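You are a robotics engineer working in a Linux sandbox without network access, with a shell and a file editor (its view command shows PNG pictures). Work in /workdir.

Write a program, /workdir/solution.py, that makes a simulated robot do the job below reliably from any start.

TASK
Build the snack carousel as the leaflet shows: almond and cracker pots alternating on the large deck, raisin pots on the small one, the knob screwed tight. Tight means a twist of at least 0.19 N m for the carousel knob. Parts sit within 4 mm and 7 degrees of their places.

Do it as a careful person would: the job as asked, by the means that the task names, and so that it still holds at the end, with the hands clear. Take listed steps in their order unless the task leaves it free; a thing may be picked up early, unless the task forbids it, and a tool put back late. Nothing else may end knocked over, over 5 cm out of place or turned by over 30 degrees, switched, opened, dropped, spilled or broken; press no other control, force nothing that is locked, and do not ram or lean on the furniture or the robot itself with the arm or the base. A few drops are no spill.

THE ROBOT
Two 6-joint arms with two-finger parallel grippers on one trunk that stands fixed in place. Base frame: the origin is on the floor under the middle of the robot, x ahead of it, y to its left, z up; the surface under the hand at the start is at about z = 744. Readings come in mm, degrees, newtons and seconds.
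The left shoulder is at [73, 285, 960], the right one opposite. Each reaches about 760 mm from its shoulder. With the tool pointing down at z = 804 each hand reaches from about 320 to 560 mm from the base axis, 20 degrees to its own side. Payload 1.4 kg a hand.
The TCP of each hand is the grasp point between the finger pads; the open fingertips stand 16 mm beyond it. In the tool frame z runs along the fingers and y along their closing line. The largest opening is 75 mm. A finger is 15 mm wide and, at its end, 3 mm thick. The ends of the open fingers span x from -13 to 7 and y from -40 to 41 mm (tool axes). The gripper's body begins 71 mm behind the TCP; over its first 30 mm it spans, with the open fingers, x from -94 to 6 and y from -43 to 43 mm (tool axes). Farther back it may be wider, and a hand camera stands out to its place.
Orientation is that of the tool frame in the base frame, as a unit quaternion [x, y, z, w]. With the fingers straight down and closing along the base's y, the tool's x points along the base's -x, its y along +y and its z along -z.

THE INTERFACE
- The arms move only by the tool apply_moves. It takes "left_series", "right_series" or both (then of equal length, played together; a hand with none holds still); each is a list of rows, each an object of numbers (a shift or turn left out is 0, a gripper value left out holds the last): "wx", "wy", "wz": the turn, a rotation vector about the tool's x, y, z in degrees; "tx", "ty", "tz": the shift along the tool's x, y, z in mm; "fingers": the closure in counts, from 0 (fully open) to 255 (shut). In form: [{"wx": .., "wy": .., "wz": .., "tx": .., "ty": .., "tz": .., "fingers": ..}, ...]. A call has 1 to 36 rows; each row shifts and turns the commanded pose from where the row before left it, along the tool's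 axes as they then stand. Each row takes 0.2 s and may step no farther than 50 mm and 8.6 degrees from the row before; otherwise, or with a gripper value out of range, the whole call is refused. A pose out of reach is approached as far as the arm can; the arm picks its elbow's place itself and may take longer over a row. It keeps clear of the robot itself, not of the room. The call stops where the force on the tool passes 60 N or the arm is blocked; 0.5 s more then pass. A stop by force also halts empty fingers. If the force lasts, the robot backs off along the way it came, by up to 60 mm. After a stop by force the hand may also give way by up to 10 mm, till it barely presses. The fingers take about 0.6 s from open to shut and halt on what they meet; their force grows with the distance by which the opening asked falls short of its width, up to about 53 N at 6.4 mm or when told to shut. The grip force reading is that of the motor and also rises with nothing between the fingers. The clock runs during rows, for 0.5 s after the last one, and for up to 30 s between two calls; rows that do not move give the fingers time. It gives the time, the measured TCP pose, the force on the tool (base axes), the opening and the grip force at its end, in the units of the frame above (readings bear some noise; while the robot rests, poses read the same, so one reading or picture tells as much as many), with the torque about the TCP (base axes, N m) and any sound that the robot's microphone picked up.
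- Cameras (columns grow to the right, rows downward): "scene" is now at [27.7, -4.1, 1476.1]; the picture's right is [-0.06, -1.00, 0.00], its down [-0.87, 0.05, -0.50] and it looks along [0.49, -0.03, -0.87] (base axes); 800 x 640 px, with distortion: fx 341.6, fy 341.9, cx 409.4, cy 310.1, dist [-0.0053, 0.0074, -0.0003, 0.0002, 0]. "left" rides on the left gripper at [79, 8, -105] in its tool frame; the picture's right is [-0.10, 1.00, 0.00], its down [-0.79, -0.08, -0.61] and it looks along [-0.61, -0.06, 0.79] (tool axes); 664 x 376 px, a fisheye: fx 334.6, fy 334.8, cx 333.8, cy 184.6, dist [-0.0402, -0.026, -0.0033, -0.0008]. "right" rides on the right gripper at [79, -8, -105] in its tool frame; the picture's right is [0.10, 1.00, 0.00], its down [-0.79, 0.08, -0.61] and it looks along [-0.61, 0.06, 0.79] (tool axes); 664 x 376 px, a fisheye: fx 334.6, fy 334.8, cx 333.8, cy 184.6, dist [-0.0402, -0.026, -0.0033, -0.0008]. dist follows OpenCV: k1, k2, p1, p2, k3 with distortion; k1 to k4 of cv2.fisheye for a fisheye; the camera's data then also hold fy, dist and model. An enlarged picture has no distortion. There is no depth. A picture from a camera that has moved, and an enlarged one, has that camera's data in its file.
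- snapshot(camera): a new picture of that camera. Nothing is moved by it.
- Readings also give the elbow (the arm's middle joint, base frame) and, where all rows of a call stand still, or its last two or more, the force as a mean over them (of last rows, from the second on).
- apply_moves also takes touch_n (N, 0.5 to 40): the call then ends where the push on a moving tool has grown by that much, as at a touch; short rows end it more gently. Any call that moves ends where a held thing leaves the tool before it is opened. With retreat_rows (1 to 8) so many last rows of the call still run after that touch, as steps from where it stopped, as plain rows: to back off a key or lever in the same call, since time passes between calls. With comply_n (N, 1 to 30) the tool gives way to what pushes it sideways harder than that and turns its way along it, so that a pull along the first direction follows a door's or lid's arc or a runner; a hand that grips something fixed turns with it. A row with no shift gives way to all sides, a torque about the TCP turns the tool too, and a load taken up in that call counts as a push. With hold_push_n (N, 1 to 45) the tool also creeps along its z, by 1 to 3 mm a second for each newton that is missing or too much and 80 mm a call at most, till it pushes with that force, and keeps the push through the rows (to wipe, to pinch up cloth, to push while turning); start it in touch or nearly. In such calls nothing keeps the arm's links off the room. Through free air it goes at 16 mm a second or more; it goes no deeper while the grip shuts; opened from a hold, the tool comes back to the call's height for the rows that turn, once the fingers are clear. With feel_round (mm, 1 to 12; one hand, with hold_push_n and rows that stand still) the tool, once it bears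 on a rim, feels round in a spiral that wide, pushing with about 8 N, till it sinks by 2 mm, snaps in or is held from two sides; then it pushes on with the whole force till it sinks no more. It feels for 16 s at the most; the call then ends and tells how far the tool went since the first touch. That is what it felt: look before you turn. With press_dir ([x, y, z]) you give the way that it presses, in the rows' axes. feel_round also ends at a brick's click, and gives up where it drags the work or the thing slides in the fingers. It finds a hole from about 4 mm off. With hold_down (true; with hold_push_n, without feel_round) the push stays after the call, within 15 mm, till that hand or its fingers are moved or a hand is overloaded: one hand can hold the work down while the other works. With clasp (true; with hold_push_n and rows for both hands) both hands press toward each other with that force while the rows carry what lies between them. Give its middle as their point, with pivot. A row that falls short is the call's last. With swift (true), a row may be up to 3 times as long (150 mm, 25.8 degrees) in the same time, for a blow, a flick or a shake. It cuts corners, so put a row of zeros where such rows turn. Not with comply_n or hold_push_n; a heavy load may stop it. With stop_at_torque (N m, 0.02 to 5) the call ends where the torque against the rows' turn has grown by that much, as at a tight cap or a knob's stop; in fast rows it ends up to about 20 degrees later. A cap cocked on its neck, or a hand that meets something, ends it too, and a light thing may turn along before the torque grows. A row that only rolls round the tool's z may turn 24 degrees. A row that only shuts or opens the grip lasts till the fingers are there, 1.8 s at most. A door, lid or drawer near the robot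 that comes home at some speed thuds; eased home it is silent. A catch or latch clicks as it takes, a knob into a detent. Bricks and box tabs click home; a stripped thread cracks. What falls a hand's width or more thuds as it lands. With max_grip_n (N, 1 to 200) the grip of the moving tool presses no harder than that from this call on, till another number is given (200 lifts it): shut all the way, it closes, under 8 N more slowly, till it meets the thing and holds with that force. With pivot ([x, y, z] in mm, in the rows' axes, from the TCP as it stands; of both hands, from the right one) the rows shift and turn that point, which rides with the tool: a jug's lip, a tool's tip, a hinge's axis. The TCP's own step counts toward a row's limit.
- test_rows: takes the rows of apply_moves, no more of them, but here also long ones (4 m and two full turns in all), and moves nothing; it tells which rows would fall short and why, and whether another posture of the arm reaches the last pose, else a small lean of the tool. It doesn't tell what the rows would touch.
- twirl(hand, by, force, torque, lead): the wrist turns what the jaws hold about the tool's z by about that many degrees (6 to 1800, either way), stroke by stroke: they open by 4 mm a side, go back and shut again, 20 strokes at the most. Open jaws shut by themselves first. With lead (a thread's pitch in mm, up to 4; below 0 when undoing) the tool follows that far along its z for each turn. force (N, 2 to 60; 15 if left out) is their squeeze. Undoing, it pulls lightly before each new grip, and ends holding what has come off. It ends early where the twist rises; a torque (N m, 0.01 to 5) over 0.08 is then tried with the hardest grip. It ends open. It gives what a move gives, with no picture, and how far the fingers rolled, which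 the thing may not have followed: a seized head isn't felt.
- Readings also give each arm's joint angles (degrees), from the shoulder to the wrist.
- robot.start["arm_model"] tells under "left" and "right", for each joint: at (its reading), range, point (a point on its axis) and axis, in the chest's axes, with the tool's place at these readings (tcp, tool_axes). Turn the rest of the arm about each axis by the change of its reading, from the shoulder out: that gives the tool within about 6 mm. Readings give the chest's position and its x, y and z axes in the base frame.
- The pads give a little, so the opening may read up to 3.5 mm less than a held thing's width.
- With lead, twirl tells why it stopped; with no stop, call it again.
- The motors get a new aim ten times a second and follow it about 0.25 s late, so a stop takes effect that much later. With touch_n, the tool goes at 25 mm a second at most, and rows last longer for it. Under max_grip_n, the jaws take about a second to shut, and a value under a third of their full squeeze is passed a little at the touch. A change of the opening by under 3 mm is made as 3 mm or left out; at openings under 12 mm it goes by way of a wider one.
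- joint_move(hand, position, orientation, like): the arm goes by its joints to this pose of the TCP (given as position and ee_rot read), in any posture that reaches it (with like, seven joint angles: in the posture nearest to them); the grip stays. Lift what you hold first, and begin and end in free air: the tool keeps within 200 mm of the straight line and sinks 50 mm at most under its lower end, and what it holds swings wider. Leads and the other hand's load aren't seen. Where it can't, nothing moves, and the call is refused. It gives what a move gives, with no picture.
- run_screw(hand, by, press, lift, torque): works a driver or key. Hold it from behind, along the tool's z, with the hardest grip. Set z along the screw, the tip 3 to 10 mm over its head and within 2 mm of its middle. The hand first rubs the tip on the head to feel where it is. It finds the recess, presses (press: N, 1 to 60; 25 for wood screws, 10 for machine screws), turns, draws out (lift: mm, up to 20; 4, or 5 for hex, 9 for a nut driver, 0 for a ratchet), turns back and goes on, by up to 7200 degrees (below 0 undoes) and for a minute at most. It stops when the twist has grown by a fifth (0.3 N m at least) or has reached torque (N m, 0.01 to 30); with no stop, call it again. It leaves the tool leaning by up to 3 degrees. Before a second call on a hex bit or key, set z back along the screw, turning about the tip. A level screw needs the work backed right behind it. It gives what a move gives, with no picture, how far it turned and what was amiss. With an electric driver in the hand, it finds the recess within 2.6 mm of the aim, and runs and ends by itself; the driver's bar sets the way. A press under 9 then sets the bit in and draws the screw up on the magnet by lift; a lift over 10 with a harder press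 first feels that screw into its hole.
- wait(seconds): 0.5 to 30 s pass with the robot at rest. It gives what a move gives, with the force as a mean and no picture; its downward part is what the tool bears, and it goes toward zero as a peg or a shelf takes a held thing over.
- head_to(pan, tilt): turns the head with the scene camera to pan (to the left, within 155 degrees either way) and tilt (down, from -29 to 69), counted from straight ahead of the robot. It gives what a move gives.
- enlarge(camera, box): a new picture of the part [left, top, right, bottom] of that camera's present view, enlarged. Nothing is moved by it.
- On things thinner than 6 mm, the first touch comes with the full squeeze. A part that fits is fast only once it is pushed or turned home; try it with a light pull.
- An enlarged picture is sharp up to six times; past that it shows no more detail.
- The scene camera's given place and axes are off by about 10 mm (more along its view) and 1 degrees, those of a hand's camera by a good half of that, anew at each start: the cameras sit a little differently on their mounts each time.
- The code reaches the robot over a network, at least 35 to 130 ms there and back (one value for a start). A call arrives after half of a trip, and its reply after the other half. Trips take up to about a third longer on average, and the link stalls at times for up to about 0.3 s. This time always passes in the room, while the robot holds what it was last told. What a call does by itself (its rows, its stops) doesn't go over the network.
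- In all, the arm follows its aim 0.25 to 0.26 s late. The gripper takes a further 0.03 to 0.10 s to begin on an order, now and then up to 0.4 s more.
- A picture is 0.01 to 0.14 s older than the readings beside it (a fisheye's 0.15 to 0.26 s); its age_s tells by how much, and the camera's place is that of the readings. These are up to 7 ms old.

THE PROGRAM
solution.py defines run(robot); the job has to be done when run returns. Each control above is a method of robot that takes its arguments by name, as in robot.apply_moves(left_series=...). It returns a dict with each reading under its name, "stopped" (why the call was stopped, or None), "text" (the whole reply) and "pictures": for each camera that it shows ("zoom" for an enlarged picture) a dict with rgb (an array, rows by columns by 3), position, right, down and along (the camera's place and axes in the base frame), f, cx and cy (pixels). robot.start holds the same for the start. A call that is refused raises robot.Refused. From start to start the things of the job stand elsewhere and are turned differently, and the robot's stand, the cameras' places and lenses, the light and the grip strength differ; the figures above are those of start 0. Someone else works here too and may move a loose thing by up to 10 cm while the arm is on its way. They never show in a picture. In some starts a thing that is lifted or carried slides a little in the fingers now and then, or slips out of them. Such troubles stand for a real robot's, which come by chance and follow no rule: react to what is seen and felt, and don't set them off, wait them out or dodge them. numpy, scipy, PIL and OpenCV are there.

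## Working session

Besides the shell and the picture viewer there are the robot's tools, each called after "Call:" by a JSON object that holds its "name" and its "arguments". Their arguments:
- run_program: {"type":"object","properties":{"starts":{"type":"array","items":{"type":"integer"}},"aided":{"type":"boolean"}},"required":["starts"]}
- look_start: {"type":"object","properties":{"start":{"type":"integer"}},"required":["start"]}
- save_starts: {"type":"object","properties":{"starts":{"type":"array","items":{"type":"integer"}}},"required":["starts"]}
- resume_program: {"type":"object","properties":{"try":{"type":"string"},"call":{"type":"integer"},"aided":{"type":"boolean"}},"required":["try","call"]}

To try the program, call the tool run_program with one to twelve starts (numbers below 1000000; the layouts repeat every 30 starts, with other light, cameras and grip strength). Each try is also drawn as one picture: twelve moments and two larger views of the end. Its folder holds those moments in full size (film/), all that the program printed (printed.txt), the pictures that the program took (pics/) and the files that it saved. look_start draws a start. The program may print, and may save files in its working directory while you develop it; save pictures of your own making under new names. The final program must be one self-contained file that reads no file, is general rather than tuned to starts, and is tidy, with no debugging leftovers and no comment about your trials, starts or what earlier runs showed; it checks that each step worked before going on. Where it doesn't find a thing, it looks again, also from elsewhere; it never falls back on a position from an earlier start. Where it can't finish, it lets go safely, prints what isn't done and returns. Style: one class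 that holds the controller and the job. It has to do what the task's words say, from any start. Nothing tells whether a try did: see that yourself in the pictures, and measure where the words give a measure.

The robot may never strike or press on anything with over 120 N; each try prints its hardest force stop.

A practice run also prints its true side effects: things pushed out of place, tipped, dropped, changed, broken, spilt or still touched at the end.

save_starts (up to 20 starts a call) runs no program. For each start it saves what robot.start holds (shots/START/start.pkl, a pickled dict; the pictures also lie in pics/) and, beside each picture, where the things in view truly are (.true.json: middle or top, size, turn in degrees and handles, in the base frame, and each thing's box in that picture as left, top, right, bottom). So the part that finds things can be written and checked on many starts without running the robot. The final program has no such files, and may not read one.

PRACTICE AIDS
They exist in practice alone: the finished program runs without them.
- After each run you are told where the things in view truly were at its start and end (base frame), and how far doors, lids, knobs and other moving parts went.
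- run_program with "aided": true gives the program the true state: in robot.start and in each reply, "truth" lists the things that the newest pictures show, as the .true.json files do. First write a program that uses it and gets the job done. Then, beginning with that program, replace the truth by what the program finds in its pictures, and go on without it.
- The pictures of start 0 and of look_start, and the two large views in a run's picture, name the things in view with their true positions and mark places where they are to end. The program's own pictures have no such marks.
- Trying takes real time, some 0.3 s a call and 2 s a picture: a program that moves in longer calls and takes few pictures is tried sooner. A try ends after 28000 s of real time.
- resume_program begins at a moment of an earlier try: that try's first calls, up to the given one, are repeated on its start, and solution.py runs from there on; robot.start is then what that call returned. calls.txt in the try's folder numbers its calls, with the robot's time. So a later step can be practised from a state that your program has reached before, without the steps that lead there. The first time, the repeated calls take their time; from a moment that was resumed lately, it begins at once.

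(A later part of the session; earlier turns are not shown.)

```bash
cd /workdir && cat src/c_view.py src/d_estimate.py
```

```text
# ---------------------------------------------------------------- pictures


def sample(image, pixels):
    grid = np.asarray(pixels, np.float32).reshape(len(pixels), -1, 2)
    values = cv2.remap(image, grid, None, cv2.INTER_LINEAR, borderMode=cv2.BORDER_REPLICATE)
    return values.reshape(pixels.shape[:-1] + image.shape[2:])


class View:
    """A picture with its camera."""

    def __init__(self, picture, carrier=None):
        self.rgb, self.carrier = picture["rgb"], carrier
        if isinstance(carrier, Arm):
            self.angles, self.slack, self.opening = carrier.angles, carrier.slack, carrier.width
        axes = np.stack([picture["right"], picture["down"], picture["along"]], 1)
        self.pose = frame(Rotation.from_matrix(axes).as_matrix(), picture["position"])
        self.focal = np.array([picture["f"], picture.get("fy", picture["f"])], float)
        self.middle = np.array([picture["cx"], picture["cy"]], float)
        self.fisheye = picture.get("model") == "fisheye"
        self.dist = np.array(picture.get("dist", np.zeros(5)), float)
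        self.size = np.array(self.rgb.shape[1::-1])
        self.blocked = np.zeros(self.rgb.shape[:2], np.uint8)

    @property
    def eye(self):
        return self.pose[:3, 3]

    @cached_property
    def tones(self):
        """Brightness and two colour differences, the latter stressed so that shadows count less."""
        smooth = cv2.GaussianBlur(self.rgb.astype(np.float32), (0, 0), 0.8)
        return smooth @ np.array([[1 / 3, 1, 0.4], [1 / 3, -1, 0.4], [1 / 3, 0, -0.8]], np.float32)

    @cached_property
    def grain(self):
        """Edge strength (0 to 1) times the cosine and sine of twice the edge normal's direction."""
        dx, dy = (cv2.Sobel(self.tones, cv2.CV_32F, i, 1 - i, scale=1 / 8) for i in (1, 0))
        grain = np.dstack([np.sum(dx * dx - dy * dy, 2), np.sum(2 * dx * dy, 2)])
        grain = cv2.GaussianBlur(grain, (0, 0), 1.2) / (self.tones[..., :1] + 25) ** 2
        return grain / (norm(grain)[..., None] + 0.03 ** 2)

    def project(self, points, pose=None):
        pose = self.pose if pose is None else pose
        local = (np.asarray(points, float) - pose[:3, 3]) @ pose[:3, :3]
        k = self.dist
        if self.fisheye:
            radius = np.maximum(np.hypot(local[..., 0], local[..., 1]), 1e-9)
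            t = np.minimum(np.arctan2(radius, local[..., 2]), 1.3)
            flat = local[..., :2] * (t * np.polyval([*k[::-1], 1], t * t) / radius)[..., None]
        else:
            flat = local[..., :2] / np.maximum(local[..., 2:], 1.0)
            if k.any():
                r2 = np.sum(flat ** 2, -1, keepdims=True)
                flat = flat * (1 + k[0] * r2 + k[1] * r2 ** 2 + 2 * (flat @ k[[3, 2]])[..., None]) + r2 * k[[3, 2]]
        return flat * self.focal + self.middle

    def rays(self, pixels):
        flat = (np.asarray(pixels, float) - self.middle) / self.focal
        if self.fisheye:
            bent = t = np.maximum(norm(flat), 1e-9)
            for _ in range(8):
                t = bent / np.polyval([*self.dist[::-1], 1], np.minimum(t * t, 1.7))
            flat = flat * (np.tan(np.minimum(t, 1.4)) / bent)[..., None]
        return unit(np.concatenate([flat, np.ones_like(flat[..., :1])], -1)) @ self.pose[:3, :3].T

    def at_height(self, pixels, z):
        rays = self.rays(pixels)
        return self.eye + rays * (z - self.eye[2]) / rays[..., 2:]

    def pixels_per_mm(self, point):
        return self.focal[0] / norm(point - self.eye)

    def shows(self, points, border=3):
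        """Which points lie in the picture and clear of the robot."""
        pixels = self.project(points)
        inside = np.all((pixels >= border) & (pixels < self.size - 1 - border), -1)
        if self.fisheye:
            inside &= norm(pixels - self.middle) < 0.9 * self.focal[0]
        index = np.clip(np.round(pixels), 0, self.size - 1).astype(int)
        return inside & (self.blocked[index[..., 1], index[..., 0]] == 0)

    def block_balls(self, middles, radii):
        ahead = (middles - self.eye) @ self.pose[:3, 2] > 1.2 * radii
        for middle, radius in zip(middles[ahead], radii[ahead]):
            rim = middle + radius * spin(middle - self.eye, np.arange(0, 360, 30)) @ across(unit(middle - self.eye))[0]
            cv2.fillConvexPoly(self.blocked, np.clip(self.project(rim), -9999, 9999).astype(np.int32), 1)

    def block_fingers(self):
        finger = np.vstack([FINGER_OUTLINE, (8, 25, -58), (-10, 25, -80), (-70, 0, -56)]) + [0, self.opening / 2, 0]
        body = np.array([(8, 62, -56), (8, -62, -56), (8, -62, -90), (8, 62, -90)], float)
        for corners in (finger, finger * [1, -1, 1], body):
            border = np.linspace(corners, np.roll(corners, -1, 0), 6, axis=1).reshape(-1, 3)
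            border = [np.round(self.project(border, self.carrier.lens)).astype(np.int32)]
            cv2.fillPoly(self.blocked, border, 1)
            cv2.polylines(self.blocked, border, True, 1, int(5 + self.focal[0] / 200))


class Edges:
    """Points of an outline in one view, each paired with the nearest edge in the picture."""

    def __init__(self, view, points, tangents, trust, reach):
        self.view, self.points, self.trust = view, points, trust
        self.pixels = view.project(points)
        self.flow = (view.project(points[:, None] + 0.1 * np.eye(3)) - self.pixels[:, None]) / 0.1
        along = unit(np.einsum("pi,pij->pj", tangents, self.flow))
        self.normals = along[:, ::-1] * [1, -1]
        self.tolerance = 0.6 * reach
        self.offsets, contrast = self.search(along, reach) if len(points) else np.zeros((2, 0))
        self.weights = trust * np.clip(contrast / 0.05 - 0.2, 0, 1)

    @classmethod
    def of(cls, view, part, reach, others=(), spacing=4):
        local, tangents, tags = part.outline(view.eye, max(1.2, spacing / view.pixels_per_mm(part.middle)))
        points, trust = carry(part.pose, local), edge_trust(part.kind, tags)
        seen = view.shows(points) & (trust > 0)
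        for other in in_front_of(part, others, view.eye) if seen.any() else ():
            back = inverse(other.pose)
            seen &= ~other.hides(carry(back, points), carry(back, view.eye), 0.8)
        edges = cls(view, points[seen], tangents[seen] @ part.pose[:3, :3].T, trust[seen], reach)
        edges.share_in_view = trust[seen].sum() / max(trust.sum(), 1e-9)
        return edges

    def search(self, along, reach):
        steps = np.arange(-np.ceil(reach) - 2, np.ceil(reach) + 2.1, 0.5)
        line = self.pixels[:, None] + steps[:, None] * self.normals[:, None]
        profile = sum(sample(self.view.tones, line + k * along[:, None]) for k in (-1.5, 0, 1.5)) / 3
        slope = norm(profile[:, 3:] - profile[:, :-3]) / 1.5
        steps = (steps[3:] + steps[:-3]) / 2
        contrast = slope / (profile[:, :, 0].mean(1, keepdims=True) + 25)
        peak = (slope[:, 1:-1] >= slope[:, :-2]) & (slope[:, 1:-1] > slope[:, 2:])
        merit = (contrast / (contrast + 0.08) * np.exp(-0.5 * (steps / reach) ** 2))[:, 1:-1] * peak
        row, best = np.arange(len(line)), merit.argmax(1) + 1
        before, here, after = (slope[row, best + k] for k in (-1, 0, 1))
        fine = np.clip(0.5 * (after - before) / np.maximum(2 * here - before - after, 1e-6), -1, 1)
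        return steps[best] + 0.5 * fine, contrast[row, best] * peak.any(1)

    def slopes(self, about):
        """How far each point moves toward its edge as the outline shifts, turns and grows (percent) about a point."""
        push, lever = np.einsum("pij,pj->pi", self.flow, self.normals), self.points - about
        return np.column_stack([push, np.radians(np.cross(lever, push)), np.sum(lever * push, 1) / 100])

    def equations(self, slopes, step):
        """Normal equations for the step onto the edges, with outliers held down."""
        misses = (self.offsets - slopes @ step) / self.tolerance
        weighted = slopes.T * self.weights / (1 + misses ** 2) ** 2 / max(self.tolerance, 1) ** 2
        return weighted @ slopes, weighted @ self.offsets

    @property
    def met(self):
        return np.sum(self.weights * np.exp(-0.5 * (self.offsets / self.tolerance) ** 2))


def support(found):
    """The share of these outlines that lies on an edge."""
    return sum(edges.met for edges in found) / (sum(edges.trust.sum() for edges in found) + 4)


def edge_trust(kind, tags):
    """Glass, bright metal and the creases of plain parts show poor edges."""
    drum, edge, crease = tags.T
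    trust = np.where(crease & (edge < BORE_TOP), 0.4, 1.0)
    if kind in POTS:
        trust[drum == 1] *= 0.2
    elif kind == "bearing":
        trust = np.where((edge == BOTTOM) | (edge == FLANK), 0.2, 1.0)
    elif kind == "knob":
        trust[crease == 1] = 0.15
    elif kind in DECKS:
        trust[(drum > 1) & (crease == 1)] = 0
        trust[drum < 2] *= 0.5
    return trust


def in_front_of(part, others, eye):
    others = [other for other in others if other is not part]
    if not others:
        return []
    sights = np.array([thing.middle - eye for thing in (part, *others)])
    spreads = np.degrees([np.hypot(thing.radius, thing.height / 2) for thing in (part, *others)] / norm(sights))
    return [others[i] for i in np.flatnonzero(angle_between(sights[1:], sights[0]) < spreads[1:] + spreads[0])]


def step_onto(found, about, moved, spread):
    """A shift and turn toward the edges; what has been moved so far is drawn to zero as the spread says."""
    step, prior = np.zeros(6), np.diag(np.maximum(spread, 1e-4) ** -2.0)
    slopes = [edges.slopes(about)[:, :6] for edges in found]
    for _ in range(3):
        terms = [edges.equations(slope, step) for edges, slope in zip(found, slopes)]
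        step = np.linalg.solve(prior + sum(term[0] for term in terms), sum(term[1] for term in terms) - prior @ moved)
    return step


def fit_part(part, views, spread, reaches, others=()):
    """A copy of the part moved onto its edges; spread tells how freely it may shift (mm) and turn (degrees)."""
    others = [other for other in others if other is not part]
    part, moved = part.at(part.pose), np.zeros(6)
    for reach in reaches:
        step = step_onto([Edges.of(view, part, reach, others) for view in views], part.middle, moved, spread)
        part.adjust(step)
        moved += step
    return part


def fit_mount(views, mount):
    """The camera's true pose in the tool frame, from the fingers, which alone stay sharp in the mean of many views."""
    mean = copy.copy(views[0])
    mean.tones = np.mean([view.tones for view in views], 0)
    points, tangents = finger_edges(np.mean([view.opening for view in views]))
    mean.pose = mount
    normals = Edges(mean, points, tangents, np.ones(len(points)), 1).normals
    shifts = np.mgrid[-18:19:2, -18:19:2, -18:19:2].reshape(3, -1).T
    pixels = mean.project(points - shifts[:, None])
    shade = np.log(cv2.GaussianBlur(mean.tones[..., 0], (0, 0), 1.5) + 10)
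    mean.pose = shifted(mount, shifts[np.sum(sample(shade, pixels + 3 * normals) - sample(shade, pixels - 3 * normals), 1).argmax()])
    for reach in (6, 4, 3, 2, 2):
        edges = Edges(mean, points, tangents, np.ones(len(points)), reach)
        mean.pose = nudge(mean.eye, -step_onto([edges], mean.eye, difference(mount, mean.pose), [12] * 3 + [1.2] * 3)) @ mean.pose
    return mean.pose, support([edges])


def doubled(normals):
    return np.stack([normals[..., 0] ** 2 - normals[..., 1] ** 2, 2 * normals[..., 0] * normals[..., 1]], -1)


# ---------------------------------------------------------------- estimate


class Head:
    """The scene camera's true pose."""

    SPREAD = np.array([15, 15, 25, 1.2, 1.2, 1.2])

    def __init__(self, pose):
        self.pose = pose

    def adjust(self, change):
        self.pose = nudge(self.pose[:3, 3], change) @ self.pose

    def camera(self, view):
        return self.pose, np.eye(6)


class Estimate:
    """One Kalman filter over the parts' size (percent), the cameras, the arms' errors and the parts' poses."""

    # No picture tells a part's shift, turn and size better than this, for the shapes are not exact.
    SHAPE_NOISE = np.diag(np.array([0.12, 0.12, 0.12, 0.15, 0.15, 0.15, 0.25]) ** 2)

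    def __init__(self, scale):
        self.scale = scale
        self.owners, self.covariance = [], np.zeros((0, 0))
        self.enter(self, [4])

    def slots(self, thing):
        return [i for i, owner in enumerate(self.owners) if owner is thing]

    def forget(self, thing):
        keep = [i for i, owner in enumerate(self.owners) if owner is not thing]
        self.owners, self.covariance = [self.owners[i] for i in keep], self.covariance[np.ix_(keep, keep)]

    def enter(self, thing, spread):
        self.forget(thing)
        self.owners += [thing] * len(spread)
        self.covariance = np.pad(self.covariance, (0, len(spread)))
        self.loosen([thing], spread)

    def loosen(self, things, spread):
        """Allows that these things have moved, all alike, by about so much."""
        slots = sum((self.slots(thing) for thing in things), [])
        self.covariance[np.ix_(slots, slots)] += np.tile(np.diag(np.square(spread)), (len(things),) * 2)

    def adjust(self, change):
        growth = np.exp(change[0] / 100)
        self.scale *= growth
        for part in {owner for owner in self.owners if isinstance(owner, Part)}:
            part.pose, part.scale = shifted(part.pose, (part.pose[2, 3] - TABLE) * (growth - 1) * UP), self.scale

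    def apply(self, change, view):
        for thing in dict.fromkeys(self.owners):
            thing.adjust(change[self.slots(thing)])
        view.pose, view.slopes = view.carrier.camera(view)

    def link(self, view, part):
        """How the part seems to shift, turn and grow in the view as the filter's values change."""
        link = np.zeros((7, len(self.owners)))
        link[:6, self.slots(part)] = np.eye(6)
        link[[2, 6], self.slots(self)] = (part.middle[2] - TABLE) / 100, 1
        link[:6, self.slots(view.carrier)] = -view.slopes
        link[:3, self.slots(view.carrier)] -= np.radians(np.cross(view.slopes[3:].T, part.middle - view.eye)).T
        return link

    def best_guess(self, view, parts, hiding):
        """Of many changes that the filter finds likely, the one that puts the outlines on edges best."""
        found = [(part, Edges.of(view, part, 1, hiding, 7)) for part in parts]
        flows = []
        for part, edges in found:
            link, lever = self.link(view, part), edges.points - part.middle
            moves = link[:3].T + np.radians(np.cross(link[3:6].T, lever[:, None])) + link[6:].T * lever[:, None] / 100
            flows.append(moves @ edges.flow)
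        sure = np.flatnonzero(np.concatenate([edges.trust for _, edges in found]) > 0.45)
        sure = sure[::len(sure) // 300 + 1]
        if len(sure) < 20:
            return np.zeros(len(self.owners))
        pixels = np.vstack([edges.pixels for _, edges in found])[sure]
        wanted = doubled(np.vstack([edges.normals for _, edges in found])[sure])
        variances, axes = np.linalg.eigh(self.covariance)
        root = axes * np.sqrt(np.maximum(variances, 0))
        mixes, sizes, modes = np.linalg.svd(root.T @ np.hstack(np.concatenate(flows)[sure]), full_matrices=False)
        modes, swings = (sizes[:8, None] * modes[:8]).reshape(8, -1, 2), sizes[:8] / np.sqrt(len(sure)) + 1e-6
        random = np.random.default_rng(0)
        guesses = 1.3 * random.normal(size=(int(np.clip(60 * np.prod(np.hypot(1, swings / 2.5)), 200, 30000)), 8))
        for blur in (4, 2.5, 1.5):
            grain = cv2.GaussianBlur(view.grain * (view.blocked == 0)[..., None], (0, 0), blur)
            scores = np.concatenate([np.einsum("gpk,pk->g", sample(grain, pixels + np.tensordot(some, modes, 1)), wanted)
                                     for some in np.array_split(guesses, 10)])
            best = guesses[np.argsort(0.001 * np.sum(guesses ** 2, 1) - scores / len(sure))[:40]]
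            guesses = (best + np.minimum(0.5 * blur / swings, 0.6) * random.normal(size=(60, *best.shape))).reshape(-1, 8)
        return root @ mixes[:, :8] @ best[0]

    def observe(self, view, parts, hiding, reaches=(4, 2, 2), search=False, least=0.45):
        """Corrects the filter by what the view shows of these parts, unless they fit badly. Tells whether it did."""
        change = np.zeros(len(self.owners))
        self.apply(change, view)
        parts = [part for part in parts if Edges.of(view, part, 1, hiding).trust.sum() > 8]
        if not parts:
            return False
        if search:
            change = self.best_guess(view, parts, hiding)
            self.apply(change, view)
        for reach in reaches:
            found = [Edges.of(view, part, reach, hiding) for part in parts]
            sightings = [(edges, edges.slopes(part.middle), self.link(view, part))
                         for part, edges in zip(parts, found) if support([edges]) > 0.6 * least]
            step = 0 * change
            for _ in range(3):
                information, pull = 0 * self.covariance, 0 * change
                for edges, slopes, link in sightings:
                    weight, draw = edges.equations(slopes, link @ step)
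                    eased = link.T @ np.linalg.inv(np.eye(7) + weight @ self.SHAPE_NOISE)
                    information += eased @ weight @ link
                    pull += eased @ draw
                covariance = np.linalg.solve(np.eye(len(change)) + self.covariance @ information, self.covariance)
                step = covariance @ (information @ change + pull) - change
            self.apply(step, view)
            change += step
        if support(found) < least:
            self.apply(-change, view)
            return False
        self.covariance = (covariance + covariance.T) / 2
        return True
```

```bash
cd /workdir && cat src/e_plan.py src/w_job.py
```

```text
# ---------------------------------------------------------------- planning

FAR = 30.0  # A clearance beyond this many mm is of no interest.
AROUND = np.arange(0, 360, 7.5)
# Where a part may be held: height on its axis, the tool's z at that point, and a cost.
POT_HOLDS = [(53, 2, 0), (54, 8, 0.5), (42, 4, 0.4), (42, 10, 0.9), (30, 8, 1), (14, 8, 1.5)]
HOLDS = {
    "almond pot": POT_HOLDS,
    "cracker pot": POT_HOLDS,
    "raisin pot": [(39, 2, 0), (40, 8, 0.5), (30, 4, 0.4), (30, 10, 0.9), (20, 8, 1), (10, 8, 1.5)],
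    "bearing": [(6, 8, 0), (6, 10.5, 0), (6, 12.5, 0.6)],
    "collar": [(4.7, 9, 0), (4.7, 11.8, 0), (4.7, 13.3, 0.6)],
    "short spacer": [(9, 7.5, 0), (9, 10, 0.3), (9, 12.5, 1)],
    "long spacer": [(27, 4, 0), (29, 8, 0.3), (31, 11, 1), (20, 8, 0.7)],
    "knob": [(27, 3, 0), (27, 8, 0.4), (27, 11, 1)],
    "large deck": [(26, 3, 0), (28, 8, 0.7)],
    "small deck": [(24, 4, 0), (25, 8, 0.7)],
}


class Room:
    """What an arm has to keep clear of: parts, boxes and boards (pose, half sizes), and the other arm's balls."""

    def __init__(self, parts, boxes, boards, balls):
        self.parts, self.boxes, self.boards, self.balls = parts, boxes, boards, balls

    def clearance(self, middles, radii):
        """For each set of balls, the gap to the nearest thing. They may come close to table and boards."""
        points, sizes = middles.reshape(-1, 3), np.tile(radii, len(middles))
        ground = points[:, 2] - TABLE - sizes
        low = ground < FAR
        for board in self.boards:
            ground[low] = np.minimum(ground[low], box_distance(board, points[low]) - sizes[low])
        gaps = np.minimum(ground + 4 * np.clip(ground * 5, -1, 1) * (sizes < 3), FAR)
        for box in self.boxes:
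            gaps = np.minimum(gaps, box_distance(box, points) - sizes)
        for part in self.parts:
            offsets = points - part.middle
            near = np.einsum("pi,pi->p", offsets, offsets) < (np.hypot(part.radius, part.height / 2) + sizes + FAR) ** 2
            gaps[near] = np.minimum(gaps[near], part.distance(points[near]) - sizes[near])
        large = sizes > 10
        gaps[large] = np.minimum(gaps[large], (cdist(points[large], self.balls[0]) - self.balls[1]).min(1) - sizes[large])
        return (gaps - np.clip(sizes / 4 - 1, 0, 3)).reshape(middles.shape[:2]).min(1)


def box_distance(box, points):
    outside = np.abs(carry(inverse(box[0]), points)) - box[1]
    return norm(np.maximum(outside, 0)) + np.minimum(outside.max(-1), 0)


def load_balls(held):
    """Balls along the rims and flanks of a held part."""
    balls = []
    for x, y, z0, z1, radius, _, _ in held.drums[:4]:
        angles = np.linspace(0, 2 * np.pi, int(6 + radius / 2.5), endpoint=False)
        for z in np.linspace(z0, z1, 2 + int((z1 - z0) / 25)):
            balls += [(x + radius * np.cos(a), y + radius * np.sin(a), z) for a in angles]
    return np.column_stack([carry(held.pose, balls), np.full(len(balls), 3.0)])


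def grips_for(part):
    """Tool poses in the part's frame, their costs, and how far each leans off the part's axis toward the camera."""
    grips, costs, leans = [], [], []
    for lean in np.arange(-175, 181, 5.0):
        for height, depth, cost in HOLDS[part.kind]:
            rot = spin([0, 1, 0], 180 + lean)
            grips.append(frame(rot, height * part.scale * UP - rot @ [depth / 4 - 3, 0, depth]))
            costs.append(cost)
            leans.append(lean)
    return np.array(grips), np.array(costs), np.array(leans)


def tools_around(part, grips):
    """Tool poses for each grip at each angle round the part's axis."""
    return (part.pose @ frame(spin(UP, AROUND)) @ grips[:, None]).reshape(-1, 4, 4)


def way_out(tools):
    """The direction along which open fingers come to a part and leave it: between upward and their own length."""
    closing = tools[..., :3, 1]
    return unit(2 * (UP - closing[..., 2:] * closing) - tools[..., :3, 2])


def strain(arm, room, balls, *stages):
    """The cost of having the tool at each of these poses in every stage; infinite where it cannot be there."""
    cost, alive = np.zeros((2, len(stages[0]))), np.arange(len(stages[0]))
    for tools in stages:
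        joints, leeway = arm.solve(tools[alive])
        alive, joints, leeway = alive[leeway > 0], joints[leeway > 0], leeway[leeway > 0]
        clearance = room.clearance(*arm_balls(arm, joints, balls))
        cost[:, alive] = np.maximum(cost[:, alive], [3 / (leeway + 1.5), 8 / (np.maximum(clearance, 0) + 0.7)])
        alive = alive[clearance > 0]
    total = np.full(len(stages[0]), np.inf)
    total[alive] = cost[:, alive].sum(0)
    return total


def opening_for(part, gap):
    return min(part.girth + 2 * gap, 75.0)


def taking_costs(arm, room, part, grips, gap):
    tools = tools_around(part, grips)
    stages = [shifted(tools, distance * way_out(tools)) for distance in (0, 10, 22, 40)]
    return strain(arm, room, hand_balls(arm, opening_for(part, gap)), *stages).reshape(len(grips), -1)


def setting_costs(arm, room, goal, grips, entry):
    """Costs of lowering a part by `entry` mm to its goal, and how far above the goal the hand has to let go."""
    tools, balls = tools_around(goal, grips), hand_balls(arm, opening_for(goal, 5))
    cost = strain(arm, room, balls, shifted(tools, (entry + 20) * UP), shifted(tools, entry * UP))
    best, short = np.full(len(tools), np.inf), np.zeros(len(tools))
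    for height in np.linspace(entry, 0, 2 + int(entry / 8))[1:]:
        alive = np.isfinite(cost)
        cost[alive] = np.maximum(cost[alive], strain(arm, room, balls, shifted(tools[alive], height * UP)))
        if height < max(1, entry - 40):
            better = cost + height / 12 < best
            best[better], short[better] = cost[better] + height / 12, height
    return best.reshape(len(grips), -1), short.reshape(len(grips), -1)


def route(arm, room, balls, goal):
    """Joint angles along a short, clear way from where the arm is to the goal; None if there is none."""
    ends = np.stack([arm.joints, goal])
    tools = arm.chain(ends)[0]
    end_gaps = room.clearance(*arm_balls(arm, ends, balls))
    low, high = arm.kinematics.limits.T + arm.errors[6:12]

    def via(*poses):
        return list(np.clip(arm.solve(np.array(poses))[0], low + 3, high - 3))

    lifts = sorted(itertools.product((0, 30, 70, 120, 180), repeat=2), key=sum)
    detours = [via(shifted(tools[0], a * UP), shifted(tools[1], b * UP)) for a, b in lifts]
    random = np.random.default_rng(0)
    detours += [via(*shifted(tools, random.normal([-20, 0, 80], 45, (2, 3)))) for _ in range(40)]
    detours += [[first, (first + last) / 2 + random.normal([0, -15, 0, 0, 0, 0], 10).clip(-20, 20), last]
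                for first, last in detours]
    best, best_slack = None, -np.inf
    for detour in detours:
        corners = [ends[0], *np.clip(detour, low + 2, high - 2), ends[1]]
        path = np.vstack([np.linspace(a, b, 2 + int(norm((b - a) * [1, 1, 0.8, 0.5, 0.4, 0.25]))) for a, b in zip(corners, corners[1:])])
        middles, radii = arm_balls(arm, path, balls)
        gone = np.r_[0, np.cumsum(norm(np.diff(middles[:, 0], axis=0)))]
        wanted = np.minimum(np.minimum(end_gaps[0] + 0.15 * gone, end_gaps[1] + 0.15 * (gone[-1] - gone)) - 3, 22)
        slack = np.min(room.clearance(middles, radii) - wanted)
        if slack > best_slack:
            best, best_slack = path, slack
        if slack > 0:
            break
    return best if best_slack > -8 else None


def paced(poses, step, step_degrees):
    """Poses picked along a path, a row apart, starting and ending gently."""
    turns = norm(turn_of(np.swapaxes(poses[:-1, :3, :3], 1, 2) @ poses[1:, :3, :3]))
    gone = np.r_[0, np.cumsum(np.maximum(norm(np.diff(poses[:, :3, 3], axis=0)) / step, turns / step_degrees) + 1e-9)]
    count = int(np.ceil(gone[-1] + min(1.7, gone[-1])))
    pace = np.minimum(np.minimum(np.arange(count) + 1, count - np.arange(count)) * 0.4, 1)
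    marks = np.interp(np.cumsum(pace) / pace.sum() * gone[-1], gone, np.arange(len(gone)))
    return [blend(poses[i], poses[i + 1], mark - i) for mark in marks for i in [min(int(mark), len(poses) - 2)]]


# --------------------------------------------------------------------- job

PARKED = np.array([-15, -38, 92, 80, 90, 0.0])
GRIP_FORCES = {"large deck": 45, "small deck": 40, "bearing": 30}


class Trouble(Exception):
    """A step did not work."""


class CarouselBuilder:
    """Holds the robot's controller and builds the carousel with it."""

    def __init__(self, robot):
        self.robot = robot
        self.left, self.right = self.arms = [Arm(side, robot.start) for side in ("left", "right")]
        self.estimate = self.head = self.foot = None
        self.loose, self.stack, self.pots = [], [], []
        self.boxes, self.boards = [(frame(pos=[60, 0, 875]), np.array([100, 420, 20]))], []

    @property
    def parts(self):
        return [*self.stack, *self.pots, *self.loose]

    # ---- moving

    def call(self, control, **arguments):
        reply = getattr(self.robot, control)(**arguments)
        for arm in self.arms:
            if arm.side + "_position" in reply:
                arm.read(reply)
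        return reply

    def play(self, arm, commands, opening=None, touching=False, **options):
        """Runs one row for each pose. Gives the reason if the move was stopped."""
        for first in range(0, len(commands), 36):
            rows, pose = [], arm.command
            for command in commands[first:first + 36]:
                values = difference(inverse(pose) @ command, np.eye(4)).round(4).tolist()
                rows.append(dict(zip(("tx", "ty", "tz", "wx", "wy", "wz"), values)))
                pose = command
            if opening is not None:
                rows[0]["fingers"] = round(255 * (1 - opening / 75))
            stopped = self.call("apply_moves", **{arm.side + "_series": rows}, **options)["stopped"]
            arm.command = arm.reading if stopped else pose
            if stopped:
                return stopped
        if not touching:
            # Counting from nearer to where the arm has got makes the next move take up its lag.
            arm.command = blend(arm.command, arm.reading, 0.6)
        return None

    def steer(self, arm, tools, **options):
        return self.play(arm, arm.commands(arm.solve(np.array(tools))[0]), **options)

    def glide(self, arm, tool, step=10, **options):
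        start = arm.tool
        return self.steer(arm, paced(np.array([start, *line_of_poses(start, tool, step, 5)]), step, 5), **options)

    def settle(self, arm, tool, tolerance, rounds=4):
        for _ in range(rounds):
            if norm((arm.tool - tool)[:3, 3] * [1, 1, 0.5]) < tolerance:
                break
            self.steer(arm, [tool])

    def set_fingers(self, arm, opening, rows=3, **options):
        self.play(arm, [arm.command] * rows, opening, touching=True, **options)

    def room(self, arm, without=()):
        other = self.left if arm is self.right else self.right
        middles, radii = arm_balls(other, other.joints[None], hand_balls(other, other.width)[-24:])
        return Room([part for part in self.parts if part not in without], self.boxes, self.boards, (middles[0], radii + 20))

    def balls(self, arm, opening=None):
        balls = hand_balls(arm, arm.width if opening is None else opening)
        return np.vstack([balls, load_balls(arm.held)]) if arm.held else balls

    def travel(self, arm, joints, opening=None, margin=0):
        path = route(arm, self.room(arm), self.balls(arm, opening) + [0, 0, 0, margin], joints)
        if path is None:
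            raise Trouble("there is no clear way for the arm")
        stopped = self.play(arm, paced(arm.commands(path), 32 if arm.held else 42, 8), opening)
        if stopped:
            raise Trouble(stopped)

    def staging(self, arm, tool, direction, least, opening=None):
        """The nearest pose along this direction at which the hand is well clear of everything."""
        tools = shifted(tool, np.arange(least, least + 100, 10)[:, None] * direction)
        joints, leeway = arm.solve(tools)
        clearance = self.room(arm).clearance(*arm_balls(arm, joints, self.balls(arm, opening)))
        return tools[np.argmax(np.minimum(clearance, 14) - 100 * np.cumsum(leeway < -1))]

    def park(self, arm):
        if norm(arm.angles - PARKED) > 12:
            self.travel(arm, PARKED)

    def clear_view(self):
        self.glide(self.left, frame(spin([0, 1, 0], 180), [230, 330, 990]), 30)
        for arm in self.right, self.left:
            self.play(arm, paced(arm.commands(np.linspace(arm.joints, PARKED, 40)), 40, 8))

    # ---- looking

    def hand_view(self, arm, zoom_at=None):
        self.call("wait", seconds=0.5)
        if zoom_at is None:
            picture = self.call("snapshot", camera=arm.side)["pictures"][arm.side]
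        else:
            wide = View(self.robot.start["pictures"][arm.side])
            corner = np.clip(wide.project(zoom_at, arm.tool @ arm.lens) - 150, [60, 0], wide.size - [360, 300]).astype(int)
            picture = self.call("enlarge", camera=arm.side, box=[*corner.tolist(), *(corner + 300).tolist()])["pictures"]["zoom"]
        view = View(picture, arm)
        view.pose = arm.camera(view)[0]
        view.block_fingers()
        return view

    def observe(self, view, **options):
        arm = view.carrier
        self.estimate.loosen([arm], Arm.WANDER)
        return self.estimate.observe(view, self.parts, self.parts + ([arm.held.at(arm.tool @ arm.held.pose)] if arm.held else []), **options)

    def go_to_see(self, arm, point, distance, roll, lean, margin=0):
        """Brings the hand's camera to look at a point, with the wrist near this roll and lean."""
        turns = np.mgrid[-150:151:10, -15:46:7.5, -30:31:15].reshape(3, -1)
        rots = spin(UP, turns[0]) @ spin([0, 1, 0], 180 - turns[1]) @ spin([1, 0, 0], turns[2])
        tools = frame(rots, point - rots @ (arm.mount[:3, 3] + distance * unit([-0.36, 0, 1])))
        joints = arm.solve(tools)[0]
        cost = strain(arm, self.room(arm), self.balls(arm) + [0, 0, 0, 10 + margin], tools)
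        cost += np.abs(joints[:, 5] - roll) / 20 + np.abs(angle_between(tools[:, :3, 2], -UP) - lean) / 15
        if np.isinf(cost.min()):
            raise Trouble("the hand cannot look there")
        self.travel(arm, joints[cost.argmin()], None if arm.held else 75, margin)

    def calibrate(self):
        """Finds each arm's errors, and the parts' true size, from pictures of the parts taken in many postures."""
        views = []
        for arm in self.arms:
            near = [part.middle for part in self.loose if (part.kind in DECKS) == (arm is self.left)]
            middle, own = np.mean(near, 0), []
            for point, *stance in ((middle, 330, 0, 0), (middle, 300, 70, 15), (middle, 300, -70, 15),
                                   (middle + [50, 0, 0], 280, 0, 30), (self.foot.on_axis(60), 330, -50, 15),
                                   (self.foot.on_axis(60), 330, 50, 15)):
                self.go_to_see(arm, point, *stance, margin=25)
                own.append(self.hand_view(arm))
            arm.mount = fit_mount(own, arm.mount)[0]
            for view in own:
                view.blocked[:] = 0
                view.block_fingers()
            self.estimate.enter(arm, Arm.SPREAD)
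            print('calib', [self.observe(view, reaches=(5, 3, 2, 2), search=True) for view in own], self.estimate.scale)
            views += own
            self.park(arm)
        self.start_estimate()
        print('calib', [self.observe(view) for view in views], self.estimate.scale)

    def start_estimate(self):
        self.estimate.enter(self.estimate, [4])
        self.estimate.enter(self.head, Head.SPREAD)
        for arm in self.arms:
            self.estimate.enter(arm, Arm.SPREAD)
        for part in self.parts:
            self.estimate.enter(part, freedom(part, 40))
        for view in self.scene_views:
            self.estimate.observe(view, self.parts, self.parts, (4, 2, 2))

    def check_hold(self, arm, view, spread):
        """Measures where the held part sits in the fingers."""
        seen = copy.copy(view)
        seen.carrier = Head(arm.lens)
        estimate = Estimate(self.estimate.scale)
        for thing, values in (estimate, [0]), (seen.carrier, np.zeros(6)), (arm.held, spread):
            estimate.enter(thing, values)
        return estimate.observe(seen, [arm.held], [], (5, 3, 2, 2), search=True)

    # ---- handling

    def plan(self, arm, part, goal, entry):
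        grips, costs, leans = grips_for(part)
        use = np.abs(leans) <= 75
        grips, costs, leans = grips[use], costs[use] + np.abs(leans[use]) / 40, leans[use]
        taking = taking_costs(arm, self.room(arm), part, grips, 6)
        use = np.isfinite(taking.min(1))
        setting = setting_costs(arm, self.room(arm, [part]), goal, grips[use], entry)[0]
        total = taking[use] + (costs[use] + setting.min(1))[:, None]
        if not np.isfinite(total).any():
            raise Trouble("no grip")
        i, j = np.unravel_index(total.argmin(), total.shape)
        print('plan', part.kind, 'lean', leans[use][i], 'cost', total[i, j], taking[use][i, j])
        return part.pose @ frame(spin(UP, AROUND[j])) @ grips[use][i]

    def take(self, arm, part, tool):
        grip, opening = inverse(part.pose) @ tool, opening_for(part, 6)
        self.travel(arm, arm.solve(self.staging(arm, tool, way_out(tool), 40, opening)[None])[0][0], opening)
        before = part.middle
        print(' look', self.observe(self.hand_view(arm), search=True), part.middle - before)
        tool = part.pose @ grip
        self.glide(arm, shifted(tool, 22 * way_out(tool)))
        self.glide(arm, tool, 6)
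        self.settle(arm, tool, 1.2, 2)
        print(' at grasp', difference(arm.tool, tool))
        self.set_fingers(arm, 0, 7, max_grip_n=GRIP_FORCES.get(part.kind, 22))
        print(' closed', arm.width, 2 * part.radius, difference(arm.tool, tool))
        held = part.at(inverse(arm.tool) @ part.pose)
        pinch = held.on_axis(grip[2, 3])
        arm.held = held.at(shifted(turn_about(pinch, aligning(held.axis, held.axis * [1, 0, 1])) @ held.pose, pinch * [0, -1, 0]))
        self.loose.remove(part)
        self.estimate.forget(part)
        self.glide(arm, self.staging(arm, arm.tool, UP, 30))

    def best_setting(self, arm, goal, entry):
        grip = inverse(arm.held.pose)
        cost, short = setting_costs(arm, self.room(arm), goal, grip[None], entry)
        if np.isinf(cost.min()):
            raise Trouble("no way to set")
        return goal.at(goal.pose @ frame(spin(UP, AROUND[cost.argmin()]))), short.ravel()[cost.argmin()]

    def hover(self, arm, base, goal, entry):
        """Brings the held part over its goal, measures both anew, and gives the tool's pose for the goal."""
        goal, short = self.best_setting(arm, goal, entry)
        relative = inverse(base.pose) @ goal.pose
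        tool = goal.pose @ inverse(arm.held.pose)
        self.travel(arm, arm.solve(self.staging(arm, tool, UP, entry + 15)[None])[0][0])
        self.glide(arm, shifted(tool, (entry + 12) * UP))
        view = self.hand_view(arm, carry(arm.tool, arm.held.middle))
        h0 = arm.held.pose
        ok = self.check_hold(arm, view, [2, 0.4, 2, 0.7, 4, 0.7 + 5 * (goal.kind in DECKS)])
        b0 = inverse(arm.tool) @ base.pose
        print(' hold', ok, difference(arm.held.pose, h0), 'w', arm.width, 'obs', self.observe(view, search=True), difference(inverse(arm.tool) @ base.pose, b0), 'short', short)
        return base.pose @ relative @ inverse(arm.held.pose), short

    def let_go(self, arm, goal, group, spread):
        self.set_fingers(arm, min(arm.width + 11, 75))
        arm.held = None
        self.glide(arm, self.staging(arm, arm.tool, UP, 30))
        group.append(goal)
        self.estimate.enter(goal, spread)


def freedom(part, shift):
    """How freely a resting part's pose may be fitted."""
    if part.tilt < 3:
        return [shift, shift, 0.1, 0, 0, 5 * (part.kind in DECKS)]
    return [shift, shift, 2, 4, 4, 4]
```

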